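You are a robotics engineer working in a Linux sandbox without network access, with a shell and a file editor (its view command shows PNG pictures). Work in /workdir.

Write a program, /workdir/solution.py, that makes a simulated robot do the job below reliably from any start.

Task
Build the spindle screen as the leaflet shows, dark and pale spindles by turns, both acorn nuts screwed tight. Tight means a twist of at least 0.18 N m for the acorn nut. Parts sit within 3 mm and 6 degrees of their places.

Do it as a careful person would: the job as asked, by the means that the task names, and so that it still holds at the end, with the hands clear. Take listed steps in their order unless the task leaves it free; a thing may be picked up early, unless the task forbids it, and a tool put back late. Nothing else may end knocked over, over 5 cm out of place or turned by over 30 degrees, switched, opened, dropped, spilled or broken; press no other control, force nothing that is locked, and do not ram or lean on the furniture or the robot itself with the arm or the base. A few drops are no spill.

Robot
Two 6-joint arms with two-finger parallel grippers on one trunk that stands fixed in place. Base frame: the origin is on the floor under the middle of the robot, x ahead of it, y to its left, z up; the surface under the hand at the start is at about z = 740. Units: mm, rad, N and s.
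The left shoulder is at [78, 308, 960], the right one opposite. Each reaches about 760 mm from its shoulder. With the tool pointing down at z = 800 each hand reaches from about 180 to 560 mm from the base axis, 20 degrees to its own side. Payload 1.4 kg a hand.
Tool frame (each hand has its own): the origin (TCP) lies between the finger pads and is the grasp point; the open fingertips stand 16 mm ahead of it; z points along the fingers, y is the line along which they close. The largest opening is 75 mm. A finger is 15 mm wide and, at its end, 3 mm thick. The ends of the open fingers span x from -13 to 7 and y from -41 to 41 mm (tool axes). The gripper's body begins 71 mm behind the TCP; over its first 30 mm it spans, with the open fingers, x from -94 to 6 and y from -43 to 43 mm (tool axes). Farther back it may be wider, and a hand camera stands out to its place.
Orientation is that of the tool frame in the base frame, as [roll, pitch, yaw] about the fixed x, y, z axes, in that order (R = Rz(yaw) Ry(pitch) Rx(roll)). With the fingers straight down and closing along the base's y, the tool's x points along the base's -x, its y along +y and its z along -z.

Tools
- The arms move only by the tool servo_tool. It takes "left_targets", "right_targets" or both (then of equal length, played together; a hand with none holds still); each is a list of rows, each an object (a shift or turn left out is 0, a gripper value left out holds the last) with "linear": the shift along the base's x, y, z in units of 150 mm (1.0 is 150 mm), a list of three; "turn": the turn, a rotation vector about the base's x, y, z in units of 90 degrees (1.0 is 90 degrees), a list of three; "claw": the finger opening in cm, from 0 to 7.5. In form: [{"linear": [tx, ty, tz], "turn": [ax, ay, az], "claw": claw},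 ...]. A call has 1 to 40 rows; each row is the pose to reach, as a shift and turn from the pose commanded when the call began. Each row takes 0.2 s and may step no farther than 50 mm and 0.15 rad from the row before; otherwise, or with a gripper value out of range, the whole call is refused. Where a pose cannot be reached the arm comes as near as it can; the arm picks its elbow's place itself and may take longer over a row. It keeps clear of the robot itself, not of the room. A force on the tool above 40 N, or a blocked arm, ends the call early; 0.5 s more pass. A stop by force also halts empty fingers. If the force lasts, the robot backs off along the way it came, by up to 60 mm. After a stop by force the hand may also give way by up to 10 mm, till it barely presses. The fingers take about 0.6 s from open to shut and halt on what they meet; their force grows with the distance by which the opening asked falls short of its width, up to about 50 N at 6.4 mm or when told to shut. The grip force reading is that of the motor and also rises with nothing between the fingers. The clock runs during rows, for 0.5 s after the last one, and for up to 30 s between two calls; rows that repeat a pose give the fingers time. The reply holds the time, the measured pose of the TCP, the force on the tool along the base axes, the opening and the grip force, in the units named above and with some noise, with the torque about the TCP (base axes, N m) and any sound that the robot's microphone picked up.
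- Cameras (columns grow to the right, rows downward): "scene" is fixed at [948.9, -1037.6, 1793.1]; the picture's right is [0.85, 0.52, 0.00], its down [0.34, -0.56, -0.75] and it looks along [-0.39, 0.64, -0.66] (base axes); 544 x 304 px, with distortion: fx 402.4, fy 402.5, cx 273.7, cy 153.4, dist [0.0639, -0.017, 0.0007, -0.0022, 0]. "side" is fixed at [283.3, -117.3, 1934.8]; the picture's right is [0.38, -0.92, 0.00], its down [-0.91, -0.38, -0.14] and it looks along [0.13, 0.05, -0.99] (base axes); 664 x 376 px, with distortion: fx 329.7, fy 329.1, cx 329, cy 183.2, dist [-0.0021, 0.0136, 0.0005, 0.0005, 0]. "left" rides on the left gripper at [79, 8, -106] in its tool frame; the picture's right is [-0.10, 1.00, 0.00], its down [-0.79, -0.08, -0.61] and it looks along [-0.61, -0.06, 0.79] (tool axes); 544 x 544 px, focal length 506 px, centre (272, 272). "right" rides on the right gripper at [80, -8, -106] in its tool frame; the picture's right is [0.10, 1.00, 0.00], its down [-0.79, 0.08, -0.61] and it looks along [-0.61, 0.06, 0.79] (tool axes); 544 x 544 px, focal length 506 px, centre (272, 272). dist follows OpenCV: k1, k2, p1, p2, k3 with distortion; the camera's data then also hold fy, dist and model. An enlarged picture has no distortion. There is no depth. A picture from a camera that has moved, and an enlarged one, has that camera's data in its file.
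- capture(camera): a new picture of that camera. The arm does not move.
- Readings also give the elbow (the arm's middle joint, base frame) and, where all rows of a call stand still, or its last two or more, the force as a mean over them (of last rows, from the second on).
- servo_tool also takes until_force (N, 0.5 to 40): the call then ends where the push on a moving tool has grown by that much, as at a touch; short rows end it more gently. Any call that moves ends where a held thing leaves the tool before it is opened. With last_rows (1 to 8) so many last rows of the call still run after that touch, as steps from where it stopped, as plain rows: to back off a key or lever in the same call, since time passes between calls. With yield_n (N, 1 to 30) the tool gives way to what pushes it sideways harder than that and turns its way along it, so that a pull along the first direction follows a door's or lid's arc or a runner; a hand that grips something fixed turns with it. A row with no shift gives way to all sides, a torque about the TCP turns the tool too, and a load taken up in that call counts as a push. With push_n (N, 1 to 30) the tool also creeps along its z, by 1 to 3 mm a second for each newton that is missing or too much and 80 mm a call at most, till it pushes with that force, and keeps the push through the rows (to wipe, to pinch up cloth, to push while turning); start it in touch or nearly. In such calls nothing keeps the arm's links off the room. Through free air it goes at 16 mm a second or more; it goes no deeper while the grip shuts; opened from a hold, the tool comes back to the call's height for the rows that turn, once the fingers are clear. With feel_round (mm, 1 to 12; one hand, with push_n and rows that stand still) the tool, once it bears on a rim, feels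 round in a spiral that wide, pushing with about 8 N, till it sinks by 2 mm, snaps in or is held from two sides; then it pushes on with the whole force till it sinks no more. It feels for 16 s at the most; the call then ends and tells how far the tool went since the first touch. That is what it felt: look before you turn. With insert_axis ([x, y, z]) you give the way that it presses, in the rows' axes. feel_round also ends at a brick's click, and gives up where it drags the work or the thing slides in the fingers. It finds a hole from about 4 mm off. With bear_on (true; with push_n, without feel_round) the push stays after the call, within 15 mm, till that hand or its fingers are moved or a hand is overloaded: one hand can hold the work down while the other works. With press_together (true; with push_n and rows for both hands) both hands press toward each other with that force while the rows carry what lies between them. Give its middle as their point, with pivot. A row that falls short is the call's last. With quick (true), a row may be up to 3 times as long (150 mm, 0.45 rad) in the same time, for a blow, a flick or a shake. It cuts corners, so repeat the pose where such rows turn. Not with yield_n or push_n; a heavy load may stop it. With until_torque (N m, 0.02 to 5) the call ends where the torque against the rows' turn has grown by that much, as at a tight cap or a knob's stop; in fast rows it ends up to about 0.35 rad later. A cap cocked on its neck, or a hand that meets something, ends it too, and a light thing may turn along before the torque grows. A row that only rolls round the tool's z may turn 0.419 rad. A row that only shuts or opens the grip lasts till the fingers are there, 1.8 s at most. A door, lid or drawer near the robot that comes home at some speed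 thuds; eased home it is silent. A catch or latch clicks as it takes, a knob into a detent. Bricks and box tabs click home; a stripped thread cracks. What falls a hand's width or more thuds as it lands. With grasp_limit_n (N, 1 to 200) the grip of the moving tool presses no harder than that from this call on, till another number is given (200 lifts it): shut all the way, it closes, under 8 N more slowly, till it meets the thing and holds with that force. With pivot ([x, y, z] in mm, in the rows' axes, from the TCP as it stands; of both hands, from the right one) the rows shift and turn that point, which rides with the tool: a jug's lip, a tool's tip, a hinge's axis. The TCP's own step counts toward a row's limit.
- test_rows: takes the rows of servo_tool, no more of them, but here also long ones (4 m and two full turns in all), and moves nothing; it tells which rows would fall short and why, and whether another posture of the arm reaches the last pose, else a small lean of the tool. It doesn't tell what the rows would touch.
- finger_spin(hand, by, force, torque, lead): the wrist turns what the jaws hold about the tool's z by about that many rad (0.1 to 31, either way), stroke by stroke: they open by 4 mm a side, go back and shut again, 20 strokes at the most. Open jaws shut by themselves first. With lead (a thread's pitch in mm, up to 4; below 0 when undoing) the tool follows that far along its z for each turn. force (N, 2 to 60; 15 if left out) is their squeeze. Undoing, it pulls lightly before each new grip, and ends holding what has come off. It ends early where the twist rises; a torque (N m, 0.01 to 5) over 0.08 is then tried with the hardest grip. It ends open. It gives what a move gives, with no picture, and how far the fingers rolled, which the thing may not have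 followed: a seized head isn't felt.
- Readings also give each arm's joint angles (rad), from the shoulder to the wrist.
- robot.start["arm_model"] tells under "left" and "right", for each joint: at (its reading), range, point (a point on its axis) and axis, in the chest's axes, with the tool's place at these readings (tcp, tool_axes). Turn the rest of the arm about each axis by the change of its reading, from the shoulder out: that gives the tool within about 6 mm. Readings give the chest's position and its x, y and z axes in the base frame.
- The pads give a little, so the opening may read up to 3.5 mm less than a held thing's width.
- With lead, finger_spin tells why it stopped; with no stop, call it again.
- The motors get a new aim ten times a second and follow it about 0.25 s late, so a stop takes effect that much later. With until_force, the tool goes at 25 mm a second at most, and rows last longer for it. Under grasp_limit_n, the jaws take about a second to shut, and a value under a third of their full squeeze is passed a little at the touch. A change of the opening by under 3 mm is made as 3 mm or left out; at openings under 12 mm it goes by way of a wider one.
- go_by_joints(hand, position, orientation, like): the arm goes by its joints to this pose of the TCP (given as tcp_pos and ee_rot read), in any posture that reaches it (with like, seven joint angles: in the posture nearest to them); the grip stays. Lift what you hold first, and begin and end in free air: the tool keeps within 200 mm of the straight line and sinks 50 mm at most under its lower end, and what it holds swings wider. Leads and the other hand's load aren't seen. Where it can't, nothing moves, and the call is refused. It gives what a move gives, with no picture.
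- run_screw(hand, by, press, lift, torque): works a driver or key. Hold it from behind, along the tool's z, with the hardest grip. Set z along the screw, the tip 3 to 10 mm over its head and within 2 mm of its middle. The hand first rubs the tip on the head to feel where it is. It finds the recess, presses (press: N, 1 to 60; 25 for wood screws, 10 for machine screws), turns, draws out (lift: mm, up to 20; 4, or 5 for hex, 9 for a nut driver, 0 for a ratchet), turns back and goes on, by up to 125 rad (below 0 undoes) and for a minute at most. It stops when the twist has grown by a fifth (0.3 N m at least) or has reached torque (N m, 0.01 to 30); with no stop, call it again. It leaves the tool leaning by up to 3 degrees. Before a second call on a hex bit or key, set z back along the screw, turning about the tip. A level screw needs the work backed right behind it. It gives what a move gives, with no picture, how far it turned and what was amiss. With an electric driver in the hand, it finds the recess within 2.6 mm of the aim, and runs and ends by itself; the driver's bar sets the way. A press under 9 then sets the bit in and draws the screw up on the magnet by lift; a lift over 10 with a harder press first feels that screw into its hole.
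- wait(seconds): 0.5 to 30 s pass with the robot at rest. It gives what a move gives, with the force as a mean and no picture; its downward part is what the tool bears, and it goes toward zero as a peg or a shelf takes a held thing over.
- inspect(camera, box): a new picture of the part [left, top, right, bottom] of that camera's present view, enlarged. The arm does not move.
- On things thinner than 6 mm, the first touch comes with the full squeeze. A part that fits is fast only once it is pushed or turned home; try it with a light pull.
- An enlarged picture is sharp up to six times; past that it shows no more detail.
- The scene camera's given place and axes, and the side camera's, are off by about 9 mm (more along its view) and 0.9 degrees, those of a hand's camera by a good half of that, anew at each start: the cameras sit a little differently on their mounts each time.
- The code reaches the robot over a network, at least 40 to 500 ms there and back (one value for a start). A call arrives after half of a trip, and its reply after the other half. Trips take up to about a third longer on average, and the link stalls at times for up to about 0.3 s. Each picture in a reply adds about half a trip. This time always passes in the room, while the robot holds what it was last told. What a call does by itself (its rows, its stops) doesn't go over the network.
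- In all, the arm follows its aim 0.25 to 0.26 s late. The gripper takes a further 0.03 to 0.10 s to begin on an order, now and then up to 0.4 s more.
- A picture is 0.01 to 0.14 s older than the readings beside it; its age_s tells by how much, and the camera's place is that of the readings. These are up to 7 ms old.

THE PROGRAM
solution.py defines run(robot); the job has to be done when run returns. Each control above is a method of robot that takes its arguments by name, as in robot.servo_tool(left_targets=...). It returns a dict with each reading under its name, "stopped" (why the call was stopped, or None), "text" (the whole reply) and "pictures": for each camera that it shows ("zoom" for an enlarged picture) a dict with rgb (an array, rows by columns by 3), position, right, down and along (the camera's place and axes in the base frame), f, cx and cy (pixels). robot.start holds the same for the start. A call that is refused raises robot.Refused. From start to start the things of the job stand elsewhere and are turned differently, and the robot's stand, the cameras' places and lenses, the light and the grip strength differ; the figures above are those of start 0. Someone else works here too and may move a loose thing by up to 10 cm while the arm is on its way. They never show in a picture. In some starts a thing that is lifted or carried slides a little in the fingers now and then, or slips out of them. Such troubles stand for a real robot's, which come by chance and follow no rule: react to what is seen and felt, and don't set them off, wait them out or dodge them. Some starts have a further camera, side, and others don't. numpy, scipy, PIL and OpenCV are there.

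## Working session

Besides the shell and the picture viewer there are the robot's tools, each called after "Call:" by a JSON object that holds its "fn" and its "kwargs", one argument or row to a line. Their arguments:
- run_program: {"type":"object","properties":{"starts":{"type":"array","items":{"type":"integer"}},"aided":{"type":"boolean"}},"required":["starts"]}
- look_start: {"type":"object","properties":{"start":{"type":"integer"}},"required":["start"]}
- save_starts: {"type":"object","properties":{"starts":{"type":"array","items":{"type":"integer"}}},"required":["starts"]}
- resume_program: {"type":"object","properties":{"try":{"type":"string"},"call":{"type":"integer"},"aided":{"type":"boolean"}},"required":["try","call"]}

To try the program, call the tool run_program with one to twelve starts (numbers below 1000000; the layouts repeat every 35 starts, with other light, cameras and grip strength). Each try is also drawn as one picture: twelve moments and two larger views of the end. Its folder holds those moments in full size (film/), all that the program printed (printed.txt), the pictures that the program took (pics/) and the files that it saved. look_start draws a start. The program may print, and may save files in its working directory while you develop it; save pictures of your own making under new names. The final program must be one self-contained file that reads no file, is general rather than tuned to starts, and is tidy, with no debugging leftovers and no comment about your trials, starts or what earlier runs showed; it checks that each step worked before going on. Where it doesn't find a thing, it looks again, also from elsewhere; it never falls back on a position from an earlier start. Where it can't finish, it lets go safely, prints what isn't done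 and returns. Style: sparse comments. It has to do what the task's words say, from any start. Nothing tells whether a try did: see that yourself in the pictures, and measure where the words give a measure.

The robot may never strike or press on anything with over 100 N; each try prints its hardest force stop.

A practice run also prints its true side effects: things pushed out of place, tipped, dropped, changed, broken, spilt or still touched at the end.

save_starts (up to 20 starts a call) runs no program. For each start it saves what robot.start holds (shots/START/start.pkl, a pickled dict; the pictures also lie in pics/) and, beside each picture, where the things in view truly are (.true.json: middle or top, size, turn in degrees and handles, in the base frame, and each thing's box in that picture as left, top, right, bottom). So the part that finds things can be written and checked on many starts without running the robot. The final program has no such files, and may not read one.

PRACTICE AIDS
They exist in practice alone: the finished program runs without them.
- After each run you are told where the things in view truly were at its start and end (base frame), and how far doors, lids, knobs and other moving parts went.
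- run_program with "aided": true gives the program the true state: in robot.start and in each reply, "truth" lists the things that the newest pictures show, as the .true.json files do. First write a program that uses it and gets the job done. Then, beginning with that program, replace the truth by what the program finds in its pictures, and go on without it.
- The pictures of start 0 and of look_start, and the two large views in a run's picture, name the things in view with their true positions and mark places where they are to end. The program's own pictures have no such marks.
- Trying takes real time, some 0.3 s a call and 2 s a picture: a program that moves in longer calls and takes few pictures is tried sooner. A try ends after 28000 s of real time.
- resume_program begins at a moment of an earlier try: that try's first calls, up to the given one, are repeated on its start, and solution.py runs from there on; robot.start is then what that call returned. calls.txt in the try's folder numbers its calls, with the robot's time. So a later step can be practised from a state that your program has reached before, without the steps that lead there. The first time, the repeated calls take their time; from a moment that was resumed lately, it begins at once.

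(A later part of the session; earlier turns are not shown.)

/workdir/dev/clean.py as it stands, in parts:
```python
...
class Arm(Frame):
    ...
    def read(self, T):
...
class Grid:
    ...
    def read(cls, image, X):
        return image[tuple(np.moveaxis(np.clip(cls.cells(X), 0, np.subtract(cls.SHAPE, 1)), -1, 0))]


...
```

```bash
cd /workdir; (timeout 550 python dev/mock.py 11 3 2>&1 | tail -8); grep -n "#" dev/clean.py | grep -v "# -----"
```

```text
start 11 ok calls 591 pics 169 t 1416 cpu 27
     bringing the plint: MOVE [509. -23.] -92.0 [430. -15.] -90.0 2
     bringing the plint: STOW nut [320.  80.] 0.0 39.0
     the inlaid rail: plan inlaid rail -99 None
     the inlaid rail: SHOVE right [50.  0.  0.] -6.8
start 3 ok calls 587 pics 166 t 1445 cpu 25
     bringing the plint: MOVE [488.  99.] -95.0 [410.  60.] -90.0 2
     bringing the plint: STOW pierced rail [ 312. -120.] -90.0 24.0
20:# Sizes of the kit, in mm. Each part's frame lies under its middle, with x along its length.
126:# A shape gives its outline from an eye as points, directions and outward normals, tells which
127:# points it hides, how far points are from it, and stands in for itself as a cloud of balls.
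214:        # Each cone face is in view within this angle of the eye's bearing.
391:# With a margin for what the cameras don't know of its place, and as the robot's own guard has it.
437:# From each joint to the next, the joints' axes and their ranges.
443:# One finger, with y counted from its pad, and the edges of it that the hand's camera sees.
1063:        # With nothing else to mistake it for, a poorer likeness will do.
1267:        # The robot keeps clear of its own body by its readings.
1272:        # Poses like one that the arm has failed to get to are a last resort.
1685:                # A rail that has missed one of the rods gives way by tilting.
1742:                # Let go at a slant, a fallen nut rights itself. It may have to be swung round on its side first.
2007:            # Where the only grip is a cramped one, the part is first moved to a freer place.
2156:        # A moderate grip slips before the thread can be harmed; where it slips too soon, the full one is used.
2267:        # A trouble that keeps coming back may lie in a part that was mistaken.
```

```bash
cd /workdir; sed -n 1400,1860p dev/clean.py
```

```text
        if not arm.calibrated and arm.opening > 70:
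            arm.calibrated = self.calibrate_camera(arm, view)
        return self.study(view) if all(body.known for body in self.bodies) else self.explore(view)

    def viewpoint(self, arm, point, distance, turn=0.0, slope=50.0, alone=False):
        """A tool pose whose camera sees the point, from about that far, that way round and that steeply."""
        ray = np.array([-np.sin(30 * DEG), 0, np.cos(30 * DEG)])
        poses, costs = [], []
        for far, swing, lean in itertools.product((1, 1.2, 1.45, 1.8, 2.3), range(-100, 101, 20), range(-20, 51, 10)):
            T = tool_pose((0, 0, 0), arm.bearing(point) + swing * DEG, lean * DEG)
            T[:3, 3] = point - T[:3, :3] @ (far * distance * ray + arm.mount[:3, 3])
            poses.append(T)
            costs.append(3 * np.log(far) + abs(swing - turn) / 40 + abs(60 - lean - slope) / 25)
        poses, costs = np.array(poses), np.array(costs)
        k = arm.reach(poses)[0] > 12
        k &= ~TRUNK.platform.hides(apply(poses, arm.mount[None, :3, 3])[:, 0], point - (20, 0, 0))
        gap = self.room(arm, poses[k], self.obstacles(arm, alone=alone), 75, arm.held)[0] if k.any() else [0]
        return poses[k][np.argmin(costs[k] + 100 * (gap < 22))] if max(gap) >= 22 else None

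    def look_at(self, arm, point, distance=260.0, turn=0.0, slope=50.0):
        for _ in range(0 if arm.held else 3):
            T = self.viewpoint(arm, point, distance, turn, slope, alone=not self.other(arm).held)
            if T is None:
                break
            if self.room(arm, [T], self.obstacles(arm), 75)[0][0] < 20:
                self.park(self.other(arm))
            if self.try_travel(arm, T, 75):
                return self.look(arm)
        return {}


# ---------------------------------------------------------------- taking and placing

class Grips:
    """The ways to hold one kind of part: tool poses in its frame, with a cost for each."""

    def __init__(self, width, turns, ways, point=np.zeros(3)):
        self.width, self.opening = width, width + 16
        self.turns = np.array([flat(0, 0, 2 * np.pi * k / turns, 0) for k in range(turns)])
        poses = np.array([tool_pose(at, 0, lean * DEG) @ pose(-point) for at, lean, _ in ways])
        self.poses = self.turns @ poses[:, None]
        self.costs = np.array([[cost] for _, _, cost in ways])


RAIL_WAYS = [((x, 0, 21), lean, abs(x) / 20 + abs(lean - 10) / 25)
             for x in range(-63, 64, 21) for lean in range(-20, 41, 10)]
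SPINDLE_GRIPS = Grips(15, 24, [((0, 0, z), lean, abs(lean - 25) / 30 + (z - 44) / 15)
                               for z in (44, 58) for lean in range(-30, 61, 10)])
ROD_GRIPS = Grips(10, 24, [((0, 0, z), lean, abs(lean - 40) / 15 + (z - 130) / 40)
                           for z in (130, 145, 160, 175) for lean in range(10, 61, 10)])
GRIPS = {"dark spindle": SPINDLE_GRIPS, "pale spindle": SPINDLE_GRIPS,
         "nut": Grips(27, 24, [((0, 0, 15 + min(abs(lean), 40) / 25), lean, abs(lean - 10) / 20)
                               for lean in range(-120, 121, 10)], PAD_MIDDLE),
         "pierced rail": Grips(26, 2, RAIL_WAYS), "inlaid rail": Grips(34, 2, RAIL_WAYS)}


def ends(body):
    """The points by which a part meets its seat."""
    return np.array([(x, 0, 0) for x in ((-ROD_X, ROD_X) if is_rail(body) else (0,))], float)


class Handling(Motion):
    """Takes parts up, and sets them down or into their seats."""

    def worth(self, arm, poses, opening, ignore=(), rises=(0, 25), sight=None):
        """How freely the hand can work at these poses; not at all below zero."""
        shape, poses = poses.shape[:-2], poses.reshape(-1, 4, 4)
        worth = np.min([arm.reach(raised(poses, rise))[0] for rise in rises], 0) / 3
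        cloud = self.obstacles(arm, ignore, alone=True)
        for rise in rises:
            k = worth > 0
            if k.any():
                gap = self.room(arm, raised(poses[k], rise), cloud, opening, floor=-3)[0]
                worth[k] = np.minimum(worth[k], 2 * gap - 3)
        worth = np.minimum(worth, 10) * (1 - 0.07 * np.abs(arm.posture(poses)[:, 5]))
        if sight is not None:
            eyes = apply(raised(poses, 30), arm.mount[None, :3, 3])[:, 0]
            worth *= np.where(TRUNK.platform.hides(eyes, sight - (12, 0, 0)), 0.05, 1)
        return (worth * self.random.uniform(1 - 0.3 * min(self.failures, 2), 1, len(worth))).reshape(shape)

    def plan(self, bodies, site, rises=(0, 25), enough=0.0):
        """The arm, part and tool pose that best bring one of these parts to the site, if any can."""
        grips, best, choice = GRIPS[bodies[0].name], -99, None
        for arm in self.arms:
            there = self.worth(arm, site @ grips.poses, grips.opening, bodies[:1] * (len(bodies) == 1), rises).max(1)
            useful = np.flatnonzero(there > 0)
            for body in bodies if len(useful) and not arm.held else ():
                sources = body.world() @ grips.poses[useful]
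                lifts = rises if body.parent is self.plinth else (0, 25)
                here = self.worth(arm, sources, grips.opening, [body], lifts, body.at(0, 0, 15))
                least = np.minimum(here, there[useful, None])
                merit = np.where(least > enough, least + 0.1 * (here + there[useful, None]) - grips.costs[useful], -99)
                if merit.max() > best:
                    best, choice = merit.max(), (arm, body, sources.reshape(-1, 4, 4)[merit.argmax()])
        return choice

    def target(self, arm, site, rises=(0, 25)):
        """The best tool pose that has the held part at the site."""
        grips = GRIPS[arm.held.name]
        poses = site @ grips.turns @ inv(arm.held.T)
        worth = self.worth(arm, poses, grips.opening, rises=rises)
        return poses[worth.argmax()] if worth.max() > -3 else None

    def door(self, arm, T, ignore, opening):
        """A pose from which the hand can slide straight to T."""
        doors = [backed(raised(T, 15), 35), raised(T, 45), backed(T, 45), T @ pose((35, 0, -25)), raised(T, 25),
                 backed(T, 25), pose((20, 0, 30)) @ T]
        cloud, merits = self.obstacles(arm, ignore, alone=True), []
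        fingers = [(pose(), solid) for solid in fingers_at(opening)]
        for k, door in enumerate(doors):
            path = [T] + line(T, door, 5)
            gap, reach = self.room(arm, path[1:], cloud, opening, floor=-3)
            merits.append(min(gap.min(), reach.min() / 2, 8) + 0.1 * min(gap[-1], 14) - 0.3 * k)
            for body in ignore:
                gap = gaps(np.array(path), arm.hand_balls(np.array(path)), fingers, body.cloud(), [])
                merits[-1] -= 3 * max(min(gap[0], 7) - gap.min() - 1, 0)
        return doors[np.argmax(merits)]

    def make_way(self, arm, stance):
        cloud = self.other(arm).cloud() + (0, 0, 0, 50)
        if self.room(arm, [stance, raised(stance, 60)], cloud, floor=-99)[0].min() < 20:
            self.park(self.other(arm))

    def close_in(self, arm, body, stance, opening, ignore):
        """Brings the fingers to a pose on a part, looking twice on the way."""
        known_at, door = body.world(), self.door(arm, stance, ignore, opening)
        self.travel(arm, door, opening)
        for share in (0.6, 1):
            there = self.look(arm)
            change = body.world() @ inv(known_at)
            goal = change @ stance
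            if not is_rail(body) and not body.fallen():
                goal[:3, :3] = stance[:3, :3]
            if way(stance, goal) > 15 or tilt_of(change) > 30 * DEG:
                raise Trouble(f"the {body.name} has been moved")
            if not there.get(body, self.failures > 0) and self.failures < 3:
                raise Trouble(f"the {body.name} is not where it was", body)
            if not self.follow({arm: [shifted(goal, (1 - share) * difference(stance, door))]}, step=10):
                self.dead_ends.append((arm, stance))
                raise Trouble(f"the hand was stopped at the {body.name}", body)
        off = self.settle(arm, goal)
        if off > 5:
            raise Trouble(f"the hand does not get to the {body.name}", body)

    def take(self, arm, body, stance):
        grips, root = GRIPS[body.name], body.root()
        self.make_way(arm, stance)
        self.close_in(arm, body, stance, grips.opening, [body])
        self.claw([arm], 0, grasp_limit_n=200)
        if abs(arm.opening - grips.width) > 4.5:
            self.claw([arm], grips.opening)
            body.dropped = True
            raise Trouble(f"the fingers missed the {body.name}", body)
        arm.held, body.dropped = body, False
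        body.attach(arm)
        self.centre_in_fingers(body)
        if root is not body:
            self.jostle(root)
        self.look(arm)
        if is_rail(body) and root is self.plinth:
            return self.unthread(arm)
        start = arm.world()
        for rise in (6, 13, 24):
            self.steer({arm: raised(start, rise)}, body.T[:3, 3], drop=True)

    def end_heights(self, arm):
        """Looks how a held rail has swivelled in the fingers. Gives its ends' heights over the table."""
        self.unsettle(arm.held, 0.3, 2)
        for hand in (arm, self.other(arm)):
            self.look(hand)
        return apply(arm.held.world(), ends(arm.held))[:, 2] - TABLE

    def unthread(self, arm):
        """Lifts a rail off the rods, and keeps it level: askew, it jams and takes the plinth along."""
        rail, idle, slant = arm.held, arm.force[2], np.inf
        site = flat(*rail.at()[:2], yaw_of(rail.world()))
        for _ in range(20):
            heights = self.end_heights(arm)
            if heights.min() > ROD_TOP + 10:
                return
            jammed = arm.force[2] - idle < -10 or np.ptp(heights) > max(slant + 3, 12)
            slant = np.ptp(heights)
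            self.descend(arm, self.aim(arm, site, arm.world()), heights.mean() + (-8 if jammed else 13), level=True)
        self.let_go(arm, self.plinth, inv(self.plinth.world()) @ rail.world(), spread(1, 5, 2, 1))
        raise Trouble(f"the {rail.name} does not come off the rods", rail)

    @staticmethod
    def jostle(body):
        body.root().loosen(spread(0.7, 0, 0, 0.25))

    def centre_in_fingers(self, body):
        """Shut fingers bring a part midway between their pads and square to them."""
        T = body.T
        if is_rail(body):
            R = rot(np.cross(T[:3, 1] * np.sign(T[1, 1]), (0, 1, 0)))
        else:
            R = rot(np.cross(T[:3, 2], T[:3, 2] * (1, 0, 1)))
        body.T = pose((R @ T[:3, 3]) * (1, 0, 1), R @ T[:3, :3])
        body.loosen(spread(0.4, 0.5, 0.7, 0.3) * (1 + 10 * norm(rotvec(R))))

    def aim(self, arm, site, tool):
        """The tool pose, near the given one, that has the held part at the site."""
        T = tool @ arm.held.T
        if is_rail(arm.held):
            R = site[:3, :3] @ rot(np.pi * UP * (site[:3, 0] @ T[:3, 0] < 0))
        else:
            axis = np.cross(T[:3, 2], site[:3, 2])
            R = rot(unit(axis) * np.arctan2(norm(axis), T[:3, 2] @ site[:3, 2])) @ T[:3, :3]
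        return pose(site[:3, 3], R) @ inv(arm.held.T)

    def miss(self, arm, goal):
        """How far the held part's foot or ends are beside and above where the goal has them."""
        points = apply(arm.held.T, ends(arm.held))
        off = apply(arm.world(), points) - apply(goal, points)
        return norm(off[:, :2], axis=1).max(), off[:, 2].mean()

    def descend(self, arm, goal, height, level=False):
        turn = 0.6 if level else 0.5 * is_rail(arm.held) * (np.abs(arm.held.world()[:3, 1]) + UP)
        self.steer({arm: raised(goal, height)}, arm.held.T[:3, 3], turn, drop=True)

    def let_go(self, arm, holder, place, sd):
        body, arm.held = arm.held, None
        body.put(holder, place, sd)
        self.claw([arm], GRIPS[body.name].opening)
        self.follow({arm: [self.door(arm, arm.world(), [body], arm.opening)]}, step=10)

    def set_down(self, arm, site, stance):
        body = arm.held
        self.make_way(arm, stance)
        self.travel(arm, raised(stance, 26))
        self.look(arm)
        goal = self.aim(arm, site, stance)
        for height in (18, 9):
            self.descend(arm, goal, height, level=True)
        idle = arm.force[2]
        for _ in range(8):
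            if self.miss(arm, goal)[1] > -2 and arm.force[2] - idle < 5:
                self.nudge(arm, -3.5 * UP)
        rest = site if tilt_of(site) > 60 * DEG else flat(*body.at()[:2], yaw_of(body.world()))
        self.let_go(arm, None, rest, spread(2, 0.05, 0.03, 0.7))
        if not self.look(arm).get(body):
            raise Trouble(f"the {body.name} is not where it was put", body)

    def watch(self, arm, holder, turns):
        """Looks at the held part and at what it goes into; the other hand looks, too, where the part hides that."""
        body, helper = arm.held, self.other(arm)
        looks = [self.look(arm)]
        for turn in turns if "spindle" not in body.name else ():
            end = max(apply(body.world(), ends(body)), key=lambda p: p[1] * helper.side)
            looks.append(self.look_at(helper, end - 15 * UP, 200, turn * helper.side, 25))
        if turns and not any(there.get(kin) for there in looks for kin in self.family(holder.root())):
            raise Trouble(f"the {holder.name} is not where it was", holder.root())
        if (turns or not is_rail(body)) and not any(there.get(body) for there in looks):
            raise Trouble(f"the {body.name} has moved in the fingers", body)

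    def insert(self, arm, holder, seat, stance, mouth):
        """Lowers the held part into its seat, which it enters at the height of the mouth. Gives the height left."""
        body, rail = arm.held, is_rail(arm.held)

        def goal():
            return self.aim(arm, holder.world() @ seat, stance)

        self.make_way(arm, stance)
        self.travel(arm, raised(goal(), mouth + 19))
        for attempt in range(5):
            self.watch(arm, holder, (-60, 10) if attempt == 0 else (-50 + 20 * attempt,))
            if way(arm.world(), raised(goal(), mouth + 19)) > 40:
                raise Trouble(f"the {holder.name} has been moved")
            for _ in range(2):
                if norm(difference(arm.world(), goal())[3:]) > 1.2 * DEG or self.miss(arm, goal())[0] > 4:
                    self.descend(arm, goal(), mouth + 19, level=True)
            self.descend(arm, goal(), mouth + 13)
            self.descend(arm, goal(), mouth + 8)
            self.watch(arm, holder, ())
            for above, allowed in zip((3.5, 3, 2.5), np.linspace(1.3, 2.0 if rail else 1.3, 3)):
                self.descend(arm, goal(), mouth + above)
                aside, height = self.miss(arm, goal())
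                if aside < allowed or height < mouth + 1:
                    break
            if aside < allowed:
                idle, inside = max(arm.force[2], 0), mouth - (7 if rail else 4.5 if mouth > 9 else 3)
                for _ in range(12):
                    if height > inside and arm.force[2] - idle < 4.5:
                        self.nudge(arm, np.r_[0, 0, -4 if height > mouth + 1 else -2.5])
                        height = self.miss(arm, goal())[1]
                # A rail that has missed one of the rods gives way by tilting.
                if height <= inside and not (rail and np.ptp(self.end_heights(arm)) > 8):
                    return self.lower_home(arm, goal(), height, idle)
                self.jostle(holder)
                body.loosen([10 * rail, 0, 0, 0, 0, 0])
            self.descend(arm, goal(), mouth + 19)
        raise Trouble(f"the {body.name} does not go in")

    def lower_home(self, arm, goal, height, idle):
        """Lowers an entered part till it all but rests; where it catches on a ledge, shakes it from side to side."""
        shakes = 0
        for _ in range(45):
            caught = arm.force[2] - idle > 7
            if height < 1.5 or caught and (height < 3 or shakes == 4):
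                break
            if caught:
                shakes += 1
                ways = [rot(k * 45 * DEG * UP) @ (sign * (2.5 + 0.7 * shakes), 0, 1)
                        for k in (0, 2, 1, 3) for sign in (1, -1)]
                self.send({arm: [pose(shift) @ arm.command for shift in ways for _ in range(2)] + [arm.command] * 2})
            elif height > 34:
                self.descend(arm, goal, max(height - 12, 28))
            else:
                self.nudge(arm, -np.clip(height - 0.7, 1.5, 4) * UP)
            height = self.miss(arm, goal)[1]
        if arm.force[2] - idle > 4:
            self.nudge(arm, 3 * UP)
        return height


# ---------------------------------------------------------------- making room

class Arranging(Handling):
    """Brings the plinth to where both hands can work on it, and the loose parts out of its way."""

    @staticmethod
    def footprint(body, poses):
        return Grid.cover(apply(T, body.points) for T in poses)

    def free_table(self, bodies, keep_out=False):
        """For each cell, how far it is from these bodies and from the table's edge."""
        taken = Grid.cover(apply(body.world(), body.points) for body in bodies if body.present())
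        return np.minimum(Grid.distance(taken | keep_out), Grid.distance(~self.table_top()) + 8)

    @staticmethod
    def gap_at(free, body, poses):
        x, y = body.points[:, :2].max(0)
        rim = [(a, b, 0) for a in np.linspace(-x, x, int(x / 8) + 2) for b in np.linspace(-y, y, int(y / 12) + 2)]
        return Grid.read(free, apply(np.array(poses), rim)).min(1)

    def stow(self, body, keep_out=False, toward=None):
        """Puts a rail or a nut down, upright, where it is out of the way and easy to take up."""
        if is_rail(body) and body.fallen():
            raise Trouble(f"the {body.name} lies on its side")
        for _ in range(4):
            ways = [pose()]
            if body in self.nuts and (body.fallen() or body.parent in self.arms):
                # Let go at a slant, a fallen nut rights itself. It may have to be swung round on its side first.
                ways += [pose(4.4 * UP, rot((0, 25 * DEG, 0))), body.on_side]
            if not any(self.try_stow(body, way_up, keep_out, toward) for way_up in ways):
                break
            if not body.fallen():
                return
        raise Trouble(f"there is no place for the {body.name}")

    def try_stow(self, body, way_up, keep_out, toward):
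        free = self.free_table([other for other in self.loose if other is not body and other.parent is None], keep_out)
        here, holder = body.world(), next((arm for arm in self.arms if arm.held is body), None)
        yaws = np.array([-135, -90, -45, 45, 90, 135] if tilt_of(way_up) else [0]) * DEG
        if is_rail(body):
            yaws = yaw_of(here) + wrap(np.arange(60, 121, 6) * DEG - yaw_of(here), np.pi)
        sites = np.array([flat(x, y, yaw) for x in range(240, 490, 8) for y in range(-460, 461, 20) for yaw in yaws])
        gap, (x, y) = self.gap_at(free, body, sites), sites[:, :2, 3].T
        wish = here[:2, 3] if toward is None else (here[:2, 3] + toward[:2, 3]) / 2
        cost = (np.hypot(x - wish[0], y - wish[1]) / 150 + np.maximum(270 - x, 0) / 30
                + np.maximum(36 - gap, 0) / 6 + 2 * (gap < 24) + 99 * (gap < 18))
        if is_rail(body):
            cost += np.abs(y) / 200 + 3 * np.abs(sites[:, 0, 0])
        sites, cost = sites @ way_up, cost + self.random.uniform(0, 0.1, len(cost))
        for _ in range(20):
            k = cost.argmin()
            if cost[k] > 90:
                break
            cost += 3 * (np.hypot(x - x[k], y - y[k]) < 60)
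            if not holder and (choice := self.plan([body], sites[k])):
                self.take(*choice)
                holder = choice[0]
            if holder and (stance := self.target(holder, sites[k])) is not None:
                self.set_down(holder, sites[k], stance)
                return True
        return False

    def clear_away(self, keep_out, spared=None):
        free = Grid.distance(keep_out)
        for body in sorted([self.pierced, self.inlaid, *self.nuts], key=lambda body: (is_rail(body), body.at()[0])):
            if body.parent is None and body is not spared and self.gap_at(free, body, [body.world()])[0] < 14:
                self.stow(body, keep_out)

    @staticmethod
    def hook(rail, out, depth, tilt, turn, lean):
        """A tool pose with the tips of the shut fingers this deep behind a rail, just clear of it."""
        R = rot(np.cross(UP, out) * tilt) @ tool_pose((0, 0, 0), yaw_of(rail.world()) + turn, lean)[:3, :3]
        tips = np.vstack([finger.points for finger in SHUT_FINGERS[::2]]) @ R.T
        surface = np.vstack([np.linspace(a, b, 40) for a, b in itertools.combinations(tips, 2)])
        lowest, points = tips[:, 2].min(), rail.points @ rail.world()[:3, :3].T
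        front = (surface[surface[:, 2] < lowest + depth] @ out).max()
        middle = tips[tips[:, 2] < lowest + depth].mean(0) @ rail.world()[:3, 0] * rail.world()[:3, 0]
        edge = rail.at() + points[:, 2].max() * UP + (points @ out).min() * out
        return pose(edge - (depth + lowest) * UP - middle - (front + 3) * out, R)

    def shove(self, rail, out, depth, tilts, stroke, site):
        """Hooks shut fingers behind a rail, and makes a stroke that is to leave it at the site."""
        swept = [rail.world(), site, pose(12 * out) @ site]
        self.clear_away(Grid.cover([np.vstack([apply(T, rail.points) for T in swept])]), rail)
        ways = np.array(list(itertools.product(tilts, range(0, 360, 15), (-15, 0, 15, 30)))) * DEG
        poses = np.array([self.hook(rail, out, depth, *angles) for angles in ways])
        costs = 4 * np.abs(ways[:, 0]) + 1.5 * np.abs(np.sin(ways[:, 1])) + 2 * np.abs(ways[:, 2])
        merits = []
        for arm in self.arms:
            cloud = self.obstacles(arm, [rail], alone=True)
            gap, reach = np.minimum(self.room(arm, poses, cloud, 0, floor=-3),
                                    self.room(arm, pose(stroke) @ poses, cloud, 0, floor=-5))
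            variety = self.random.uniform(0, self.failures, len(costs))
            merits.append(np.minimum(2 * np.minimum(gap, 6), reach / 3 - 2) - costs + variety)
        side, k = np.unravel_index(np.argmax(merits), np.shape(merits))
        arm = self.arms[side]
        self.make_way(arm, poses[k])
        self.close_in(arm, rail, poses[k], 0, [])
        self.follow({arm: line(arm.world(), pose(stroke) @ arm.world(), 5)}, free=False)
        rail.put(None, site, spread(5, 0.05, 0.03, 3))
        upright = rot(np.cross(out, UP) * max(ways[k, 0], 0)) @ poses[k][:3, :3]
        away = [pose(-6 * out) @ arm.world(), pose(15 * UP - 6 * out) @ arm.world(),
                pose(arm.world()[:3, 3] + 50 * UP + 25 * out * (ways[k, 0] > 0), upright)]
        self.follow({arm: away}, step=10)
        if not self.confirm(rail):
            raise Trouble(f"the {rail.name} is not where it was pushed to", rail)

    def draw_out(self, rail):
        """Pulls a rail forward that lies too close to the robot's platform."""
        out = rail.world()[:3, 1] * np.sign(rail.world()[0, 1])
        pull = (240 - rail.at()[0]) * out
        self.shove(rail, out, 7, range(10, 61, 5), pull + 3 * out - 2 * UP, pose(pull) @ rail.world())

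    def tip_up(self, rail):
        """Tips a rail from its side back onto its base, with a rising stroke against its upper edge."""
        ground = rail.ground()
        out, height = ground[:3, 1], apply(rail.world(), rail.points)[:, 2].max() - TABLE
        self.shove(rail, out, 0.4 * height, range(-20, 16, 5), 38 * out + 15 * UP, ground @ pose((0, 23, 0)))

    def strain(self, sites):
        """By how many mm these places of the plinth are too far for comfort."""
        sites, limits = np.array(sites), []
        for arm in self.arms:
            rods, holes = (norm(apply(sites, [(-x, 0, 0), (x, 0, 0)])[..., :2] - arm.foot[:2, 3], axis=2)
                           for x in (ROD_X, HOLES[-1]))
            limits += [rods.min(1) - 440, holes.max(1) - 625]
        return np.max(limits + [sites[:, 0, 3] - 462, 200 * np.abs(sites[:, 0, 0]) - 70], 0)

    def rod_stance(self, arm, x, path):
        """A grip on a rod that serves all along the plinth's path."""
        grips = pose((x, 0, 0)) @ ROD_GRIPS.poses
        worth = self.worth(arm, path[0] @ grips, 32)
        for T in (path[len(path) // 2], path[-1]):
            k = worth > 0
            worth[k] = np.minimum(worth[k], self.worth(arm, T @ grips[k], 32, self.family(self.plinth)))
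            if worth.max() <= 0:
                return None
        return grips.reshape(-1, 4, 4)[np.where(worth > 0, worth - ROD_GRIPS.costs, -99).argmax()]

    @staticmethod
    def arms_apart(path, holds):
        for T in path if len(holds) == 2 else ():
            a, b = (arm.link_balls(T @ grip) for arm, grip in holds.items())
            if (norm(a[:, None, :3] - b[:, :3], axis=2) - a[:, 3:] - b[:, 3]).min() < 75:
                return False
        return True
```

```bash
cd /workdir; sed -n 1860,2303p dev/clean.py
```

```text
        return True

    def best_path(self, paths, costs, rods):
        """The cheapest of the plinth's paths that keeps off the racks and that the hands can follow."""
        fixed = self.free_table(self.racks.values())
        movable = [self.free_table([body]) for body in [self.pierced, self.inlaid, *self.nuts] if body.parent is None]
        least = min(10, self.gap_at(fixed, self.plinth, paths[0][:1])[0] - 3)
        for k, path in enumerate(paths):
            gap = self.gap_at(fixed, self.plinth, path)
            costs[k] += (max(40 - gap[-1], 0) * 2 + 999 * (gap.min() < least)
                         + sum(12 * (self.gap_at(free, self.plinth, path[-1:])[0] < 28) for free in movable))
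        for _ in range(10):
            k = np.argmin(costs)
            if costs[k] < 900:
                holds = {arm: self.rod_stance(arm, x, paths[k]) for arm, x in rods(k).items()}
                if all(grip is not None for grip in holds.values()) and self.arms_apart(paths[k], holds):
                    return paths[k], holds
                costs += 40 * np.array([way(path[-1], paths[k][-1]) < 50 for path in paths])
        return None

    def plan_carry(self):
        here = self.plinth.world()
        yaws = yaw_of(here) + wrap(np.arange(75, 106, 5) * DEG - yaw_of(here), np.pi)
        sites = np.array([flat(x, y, yaw) for x in range(360, 461, 10) for y in range(-120, 121, 15) for yaw in yaws])
        sites = sites[self.strain(sites) < -3]
        costs = np.maximum(self.strain(sites), -25) + 40 * np.abs(sites[:, 0, 0]) + [way(here, T) / 8 for T in sites]
        return self.best_path([[here] + between(here, T, 8) for T in sites], costs,
                              lambda k: {arm: ROD_X * arm.side * np.sign(sites[k][1, 0]) for arm in self.arms})

    def plan_drag(self):
        """With one rod out of reach, the plinth is pulled by the other, and trails."""
        here = self.plinth.world()
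        x = -ROD_X * np.sign(here[0, 0])
        paths, costs, arms = [], [], []
        for arm, end in itertools.product(self.arms, itertools.product(range(290, 470, 20), range(0, 280, 20))):
            path, tail = [here], apply(here, (-1.1 * x, 0, 0))
            for rod in np.linspace(apply(here, (x, 0, 0)), (end[0], end[1] * arm.side, TABLE), 13)[1:]:
                ahead = unit(rod - tail)
                tail = rod - 2.1 * ROD_X * ahead
                path.append(flat(*(rod - ROD_X * ahead)[:2], np.arctan2(ahead[1] * x, ahead[0] * x)))
            far = norm(apply(path[-1], (-x, 0, 0))[:2] - self.other(arm).foot[:2, 3])
            paths, costs, arms = paths + [path], costs + [max(far - 560, 0) + way(here, path[-1]) / 10], arms + [arm]
        return self.best_path(paths, np.array(costs), lambda k: {arms[k]: x})

    def bring_plinth(self, slack=8):
        for _ in range(6):
            if self.strain([self.plinth.world()])[0] < slack:
                return
            path, holds = self.plan_carry() or self.plan_drag() or (None, None)
            if path is None:
                break
            self.clear_away(self.footprint(self.plinth, path) | Grid.grown(self.footprint(self.plinth, path[-1:]), 10))
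            if way(self.plinth.world(), path[0]) < 15:
                self.carry(path, holds)
        raise Trouble("the plinth can't be brought within reach")

    def carry(self, path, holds):
        """Lifts the plinth a little by one rod or both, and takes it along the path."""
        for arm in self.arms:
            if arm not in holds:
                self.park(arm)
        for arm, grip in holds.items():
            self.make_way(arm, self.plinth.world() @ grip)
        for arm, grip in holds.items():
            self.close_in(arm, self.plinth, self.plinth.world() @ grip, 32, [])
        self.claw(holds, 0, grasp_limit_n=200)
        grips = {arm: inv(self.plinth.world()) @ arm.world() for arm in holds}
        done = all(abs(arm.opening - 9) < 4 for arm in holds)
        stages = [line(self.plinth.world(), raised(self.plinth.world(), 14), 5), [raised(T, 14) for T in path[1:]],
                  line(raised(path[-1], 14), raised(path[-1], -1), 3)]
        for stage in stages:
            paths = {arm: [T @ grip for T in stage] for arm, grip in grips.items()}
            done = done and self.follow(paths, step=10, free=False)
        rods = [apply(arm.world() @ inv(grip), (0, 0, 0)) for arm, grip in grips.items()]
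        first = next(iter(grips))
        yaw = yaw_of(first.world() @ inv(grips[first]))
        sd = spread(4, 0.05, 0.03, 1.5) * (1 if len(holds) == 2 else 4)
        self.plinth.put(None, flat(*np.mean(rods, 0)[:2], yaw), sd)
        self.claw(holds, 32)
        self.follow({arm: [self.door(arm, arm.world(), [], 32)] for arm in holds}, step=10)
        if not self.confirm(self.plinth):
            raise Trouble("the plinth is not where it was put", self.plinth)

    def confirm(self, body):
        """Whether a part is where it is thought to be, or near there, seen from up to three sides."""
        turns = (0, 0, -50, 50) if any(arm.held for arm in self.arms) else (0, 0, -50)
        for arm, turn in zip(2 * self.nearest_first(body.at()), turns):
            if self.look_at(arm, body.at(0, 0, 20), 300, turn * arm.side, 55).get(body):
                if not is_rail(body) or not self.may_have_fallen(body):
                    return True
                if self.lay(self.snap(arm), body, body.ground(), np.array([3, 5, 1.5 * DEG])):
                    return True
        return False

    def nearest_first(self, point):
        return sorted(self.arms, key=lambda arm: -arm.side * point[1])


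# ---------------------------------------------------------------- the job

class Builder(Arranging):
    def survey(self):
        if not all(self.is_parked(arm) for arm in self.arms):
            lifted = {arm: tool_pose((*arm.world()[:2, 3], 1015), 0, 0.35) for arm in self.arms}
            self.follow({arm: [lifted[arm], self.rest_pose(arm)] for arm in self.arms}, step=30)
        for name in sorted(self.cameras, reverse=True):
            self.explore(self.zoom(name, corners((130, -600, TABLE), (780, 600, TABLE))))
        for arm in self.arms:
            racks = [rack.at() for rack in self.racks.values() if rack.known and rack.at()[1] * arm.side > 0]
            self.look_at(arm, racks[0] if racks else np.array([480, 350 * arm.side, TABLE]), 300)
            self.look_at(arm, self.plinth.at(0, 0, 40) if self.plinth.known else np.array([520, 0, TABLE]), 330)
            self.look_at(arm, np.array([260, 0, TABLE]), 300, -50 * arm.side, 60)
            if self.plinth.known:
                self.look_at(arm, self.plinth.at(0, 0, 40), 220, -50 * arm.side, 35)
            for nut in self.nuts:
                if nut.known and self.nearest_first(nut.at())[0] is arm and not self.confirm(nut):
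                    self.forget(nut)
            self.park(arm)
        self.find_missing()

    def find_missing(self):
        """Searches for the parts whose place is unknown: around where they were, then all over the table."""
        spots = [(x, y) for x in (290, 520, 200) for y in (0, 280, -280, 500, -500)]
        for body in [body for body in self.bodies if not body.known]:
            near = [body.at()[:2]] * 2 if body.at()[2] else []
            for k, spot in enumerate(near + spots + spots):
                point = np.r_[spot, TABLE]
                if not body.known and k == 0:
                    for name in self.cameras:
                        self.explore(self.zoom(name, point + corners((-300, -300, 0), (300, 300, 100))))
                if not body.known:
                    arm = self.nearest_first(point)[0]
                    arm = self.other(arm) if arm.held else arm
                    self.look_at(arm, point, 330, self.random.uniform(-50, 50), 65)
                if body.known and self.confirm(body):
                    break
                self.forget(body)
            else:
                raise Trouble(f"the {body.name} can't be found")

    def fetch(self, bodies, site, rises):
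        """Gets one of these parts into a hand that can bring it to the site. Gives the arm and its pose there."""
        loose = "spindle" not in bodies[0].name
        for body in bodies:
            if body.fallen() and not any(arm.held for arm in self.arms):
                self.stow(body)
        for attempt in range(4):
            # Where the only grip is a cramped one, the part is first moved to a freer place.
            enough = 2.0 if loose and attempt == 0 and self.failures < 3 else 0.0
            arm = next((arm for arm in self.arms if arm.held), None)
            if arm is None and (choice := self.plan(bodies, site, rises, enough)):
                self.take(*choice)
                arm = choice[0]
            if arm and arm.held in bodies and (stance := self.target(arm, site, rises)) is not None:
                return arm, stance
            if arm:
                self.put_back(arm)
            elif is_rail(bodies[0]) and bodies[0].at()[0] < 232:
                self.draw_out(bodies[0])
            elif loose:
                self.stow(bodies[0], toward=site)
        raise Trouble(f"no hand can bring the {bodies[0].name} to its place")

    def put_back(self, arm):
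        body = arm.held
        if "spindle" not in body.name:
            return self.stow(body)
        for rack, (x, y) in itertools.product(self.racks.values(), SLOTS):
            seat = pose((x, y, PIN))
            if rack.known and all(way(pose(other.T[:3, 3]), seat) > 9 for other in self.riders(rack)):
                if (stance := self.target(arm, rack.world() @ seat, (0, 30))) is not None:
                    return self.stand(arm, rack, seat, stance)
        raise Trouble(f"there is no place for the {body.name}")

    def stand(self, arm, holder, seat, stance):
        spindle = arm.held
        self.insert(arm, holder, seat, stance, PIN)
        self.jostle(holder)
        self.let_go(arm, holder, seat, self.SEATED)
        there = self.look(arm)
        if not there.get(spindle) or not self.sits(spindle, seat):
            raise Trouble(f"the {spindle.name} does not stand in its hole", spindle)

    @staticmethod
    def sits(body, seat):
        off = apply(body.T, ends(body)) - apply(seat, ends(body))
        return np.abs(off[:, 2]).max() < 2.5 and tilt_of(body.T) < 5 * DEG

    def fill(self, holder, seat, shade):
        there = [spindle for spindle in self.riders(holder) if norm(spindle.T[:2, 3] - seat[:2, 3]) < 9]
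        if there and self.sits(there[0], seat):
            return
        spare = [spindle for spindle in self.spindles if shade in spindle.name and spindle.root() is not self.plinth]
        arm, stance = self.fetch(there or spare, holder.world() @ seat, (0, 30))
        self.stand(arm, holder, seat, stance)

    def check_row(self, holder, places):
        """Sees that all spindles of a row still stand, and fills any gap."""
        for seat, shade in places:
            self.fill(holder, seat, shade)
        unseen = [body for body in self.riders(holder) if body in self.spindles]
        for arm in 2 * (self.arms[::-1] if self.is_parked(self.arms[0]) else self.arms):
            middle = np.mean([spindle.at(0, 0, 40) for spindle in unseen], 0)
            there = self.look_at(arm, middle, 330, self.random.uniform(-20, 20), 35)
            unseen = [spindle for spindle in unseen if not there.get(spindle)]
            if not unseen:
                return
        raise Trouble(f"a {unseen[0].name} is missing from its row", unseen[0])

    def fit_rail(self, rail, level):
        seat, mouth = pose(level * UP), ROD_TOP - level
        if rail.parent is self.plinth and self.sits(rail, seat):
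            return
        arm, stance = self.fetch([rail], self.plinth.world() @ seat, (0, mouth / 2, mouth + 20))
        height = max(self.insert(arm, self.plinth, seat, stance, mouth), 0)
        self.jostle(self.plinth)
        sd = np.array([0.5, 0.5, 3 + height / 2, 0.5 * DEG, (1 + height / 12) * DEG, 0.15 * DEG])
        self.let_go(arm, self.plinth, raised(seat, height / 2), sd)
        helper = self.other(arm)
        seen = [self.look_at(helper, rail.at() + (0, aside * helper.side, 0), distance, 0, 25).get(rail)
                for aside, distance in ((0, 330), (130, 220))]
        if not any(seen) or not self.sits(rail, seat):
            raise Trouble(f"the {rail.name} is not down on the spindles", rail)

    def nut_on(self, x):
        return next((nut for nut in self.nuts if nut.parent is self.plinth and abs(nut.T[0, 3] - x) < 9), None)

    def fit_nut(self, x):
        """Sets a nut on its rod and runs it down. Tightened alone, it would lever the rail's other end up."""
        seat = pose((x, 0, THREAD_START))
        if self.nut_on(x) is None:
            spare = [nut for nut in self.nuts if nut.parent is not self.plinth]
            side = self.plinth.at(x, 0, 0) - self.plinth.at()
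            spare.sort(key=lambda nut: (not isinstance(nut.parent, Arm), -nut.at() @ side))
            arm, stance = self.fetch(spare[:1 + self.failures], self.plinth.world() @ seat, (0, 25))
            self.insert(arm, self.plinth, raised(seat, -2), stance, ROD_TOP - THREAD_START + 2)
            self.let_go(arm, self.plinth, seat, spread(0.3, 0.5, 1, 0))
        nut = self.nut_on(x)
        for _ in range(3):
            if self.measure_nut(nut) < NUT_HOME + 2.0:
                return
            self.screw(nut, NUT_HOME + 1.0)
        raise Trouble("the nut does not go down the thread", nut)

    def measure_nut(self, nut):
        nut.loosen(spread(0.1, 1.5, 0.3, 0))
        arm = self.nearest_first(nut.at())[0]
        looks = [self.look_at(arm, nut.at(), 200, turn, 20) for turn in (-20, 20) if nut.T[2, 3] < THREAD_START - 2]
        if looks and not any(there.get(nut) for there in looks):
            raise Trouble("the nut is not on its rod", nut)
        return nut.T[2, 3]

    def tighten(self):
        """Makes one nut snug, then tightens both by turns till neither goes on any more."""
        for k, x in enumerate(itertools.islice(itertools.cycle((ROD_X, -ROD_X)), 7)):
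            if self.nut_on(x) is None:
                self.fit_nut(x)
            turned = self.screw(self.nut_on(x), snug=k == 0)
            if k >= 2 and turned < 45 * DEG:
                return
        raise Trouble("the nuts do not stay tight")

    @staticmethod
    def nut_grip(nut, heading, lean, lower=0.0):
        return tool_pose(nut.at() + (15.5 + 3 * lean - lower) * UP, heading, lean) @ pose(-PAD_MIDDLE)

    def plan_strokes(self, arm, nut):
        """The lean of the hand and the headings, clockwise, through which it can turn the nut."""
        headings, options = arm.bearing(nut.at()) + np.arange(115, -116, -5) * DEG, []
        for lean in np.arange(10, 41, 10) * DEG:
            poses = np.array([self.nut_grip(nut, h, lean, nut.T[2, 3] - NUT_HOME) for h in headings])
            fine = self.worth(arm, poses, NUT_OPENING, [nut], (0, 12)) > 1.5
            runs = [(min(len(list(itertools.takewhile(bool, fine[k:]))), 34), -abs(k - 6), k) for k in range(len(fine))]
            count, _, k = max(runs)
            options.append((count - 10 * lean, lean, headings[k:k + count]))
        _, lean, arc = max(options, key=lambda option: option[0])
        if len(arc) < 8:
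            raise Trouble("there is no room to turn the nut")
        return lean, arc

    def screw(self, nut, height=None, snug=False):
        """Turns a nut, stroke by stroke, down to a height or else till it is snug or tight. Gives the angle turned."""
        arm = self.nearest_first(nut.at())[0]
        lean, arc = self.plan_strokes(arm, nut)
        grip, middle = partial(self.nut_grip, nut, lean=lean), arc[len(arc) // 2]

        def heading():
            return middle + wrap(yaw_of(arm.world()) + np.pi - middle)

        def swing(to):
            headings = np.linspace(heading(), to, int(abs(to - heading()) / 0.25) + 2)[1:]
            if not self.follow({arm: [grip(h) for h in headings]}, NUT_OPENING, 60, quick=True):
                raise Trouble("the hand was stopped at the nut", nut)

        self.make_way(arm, grip(middle))
        self.close_in(arm, nut, grip(middle), NUT_OPENING, [nut])
        # A moderate grip slips before the thread can be harmed; where it slips too soon, the full one is used.
        turned, tight, firm = 0.0, False, self.failures > 0
        for count in range(1, 30 if height else 12):
            left = (nut.T[2, 3] - height) / PITCH * 2 * np.pi if height else np.inf
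            if tight or left < 0.4:
                break
            swing(arc[0])
            self.settle(arm, grip(arc[0]), 2.0, 2)
            span = min(arc[0] - arc[-1], left)
            angles = np.linspace(0, span, int(span / 0.125) + 2)[1:]
            lead = PITCH / (2 * np.pi) * (4 if nut.T[2, 3] > THREAD_START - 0.7 else 1)
            done = self.follow({arm: [grip(arc[0] - a, lower=lead * a) for a in angles]}, 0, 29, False,
                               grasp_limit_n=200 if firm else 40, until_torque=0.2 if snug else 0.33)
            if abs(arm.opening - 26) > 4:
                self.claw([arm], NUT_OPENING)
                raise Trouble("the nut is not between the fingers", nut)
            angle = max(arc[0] - heading(), 0)
            turned += angle
            nut.T = raised(nut.T, -PITCH * angle / (2 * np.pi))
            nut.loosen(spread(0, 0.2, 0, 0))
            if done and nut.T[2, 3] > NUT_HOME + 1.5:
                arm.free_twists.append(arm.twist)
            if not done or self.net_twist(arm) > 0.28:
                tight, firm = snug or self.resists(arm), True
            firm = firm or count > 4 and not height
            if count % 3 == 0:
                swing(middle)
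                self.jostle(nut)
                self.look(arm)
        swing(middle)
        self.jostle(nut)
        self.follow({arm: [self.door(arm, arm.world(), [nut], NUT_OPENING)]}, step=10)
        if not tight and not height:
            raise Trouble("the nut does not get tight", nut)
        return turned

    @staticmethod
    def net_twist(arm):
        """The twist on the nut, less the wrist's friction as it showed while the nut ran free."""
        return arm.twist - np.percentile(arm.free_twists, 80)

    def resists(self, arm):
        """Winds the wrist up against a held nut. Gives whether it bore well over the twist that counts as tight."""
        most, opening = 0.0, arm.opening
        for angle in [4.5] + [2.5] * 12:
            self.send({arm: [shifted(arm.command, np.r_[0, 0, 0, -angle * DEG * UP])] * 3})
            most = max(most, self.net_twist(arm))
            if most > TIGHT + 0.14 or self.net_twist(arm) < most - 0.08 or abs(arm.opening - opening) > 1.5:
                break
        return most > TIGHT + 0.09

    def steps(self):
        yield "finding the parts", self.survey
        yield "bringing the plinth within reach", self.bring_plinth
        storeys = [("lower", self.plinth, PLINTH_TOP, ("dark", "pale"), self.pierced, LOWER_LEVEL),
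                   ("upper", self.pierced, RAIL_HEIGHT, ("pale", "dark"), self.inlaid, UPPER_LEVEL)]
        for row, holder, top, shades, rail, level in storeys:
            places = [(pose((x, 0, top - PIN)), shades[k % 2]) for k, x in enumerate(HOLES)]
            for k in (0, 6, 2, 4, 1, 3, 5):
                yield f"spindle {k + 1} of the {row} row", partial(self.fill, holder, *places[k])
            yield f"checking the {row} row", partial(self.check_row, holder, places)
            yield f"the {rail.name}", partial(self.fit_rail, rail, level)
        yield "the first nut", partial(self.fit_nut, -ROD_X)
        yield "the second nut", partial(self.fit_nut, ROD_X)
        yield "tightening the nuts", self.tighten
        yield "checking the screen", self.check_screen
        yield "clearing the hands", self.stand_clear

    def check_screen(self):
        for body in self.nuts + [self.inlaid]:
            body.loosen(spread(0.1, 1, 0.3, 0))
        seen = set()
        for arm, (aside, distance) in itertools.product(self.arms, ((0, 330), (150, 220))):
            point = self.plinth.at(0, 0, 130 + aside / 3) + (0, aside * arm.side, 0)
            there = self.look_at(arm, point, distance, -12 * self.failures, 22)
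            seen |= {body for body in there if there[body]}
        places = {self.pierced: LOWER_LEVEL, self.inlaid: UPPER_LEVEL, self.nuts[0]: NUT_HOME, self.nuts[1]: NUT_HOME}
        for body in self.spindles + list(places):
            if body not in seen or body in places and not self.sits(body, pose(places[body] * UP)):
                raise Trouble(f"the {body.name} is not seen in its place")

    def give_up(self):
        """Puts down what the hands hold, in its place if that can be done, and takes them away."""
        for arm in self.arms:
            with suppress(Exception):
                if arm.held:
                    self.put_back(arm)
        for arm in self.arms:
            with suppress(Exception):
                if arm.held:
                    self.lower_to_rest(arm)
                    self.let_go(arm, None, arm.held.world(), self.STANDING)
        with suppress(Exception):
            self.stand_clear()

    def lower_to_rest(self, arm):
        self.nudge(arm, -4 * UP)
        idle = arm.force[2]
        for _ in range(90):
            if arm.held.at()[2] > TABLE - 2 and arm.force[2] - idle < 8:
                self.nudge(arm, -4 * UP)

    def recover(self, trouble):
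        for arm in self.arms:
            if arm.held and (self.failures % 2 == 0 or getattr(trouble, "suspect", None) is arm.held):
                self.put_back(arm)
        self.stand_clear()
        suspect = getattr(trouble, "suspect", None)
        for body in dict.fromkeys([suspect.root(), suspect]) if suspect else ():
            if body.present() and not isinstance(body.parent, Arm) and not self.confirm(body):
                self.forget(body)
        # A trouble that keeps coming back may lie in a part that was mistaken.
        for body in [self.pierced, self.inlaid, *self.nuts] if self.failures == 3 else ():
            if body.known and body.parent is None:
                self.forget(body)
        self.find_missing()
        for rail in 3 * [self.pierced, self.inlaid]:
            if rail.fallen() and not any(arm.held for arm in self.arms):
                self.tip_up(rail)
        if self.riders(self.plinth) and not any(arm.held for arm in self.arms):
            self.bring_plinth(slack=30)

    def persist(self, step):
        """Does a step, sorting out what went wrong between tries."""
        trouble, self.dead_ends = None, []
        for self.failures in range(7):
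            try:
                if trouble:
                    self.recover(trouble)
                return step()
            except Exception as error:
                print(f"Trouble: {error}.")
                trouble = error
        raise Trouble(str(trouble))


def run(robot):
    builder = Builder(robot)
    steps = list(builder.steps())
    for k, (name, step) in enumerate(steps):
        try:
            builder.persist(step)
        except Trouble as trouble:
            builder.give_up()
            print(f"Stopped at {name}: {trouble}. Not done: {', '.join(name for name, _ in steps[k:])}.")
            return
    print("The screen is built and both nuts are tight.")
```

```bash
cd /workdir; cp dev/clean.py solution.py; cp dev/clean.py dev/clean_036.py; python -c "import ast;ast.parse(open('solution.py').read())"; grep -n "open(\|pickle\|truth" solution.py
```

```text
(no output)
```

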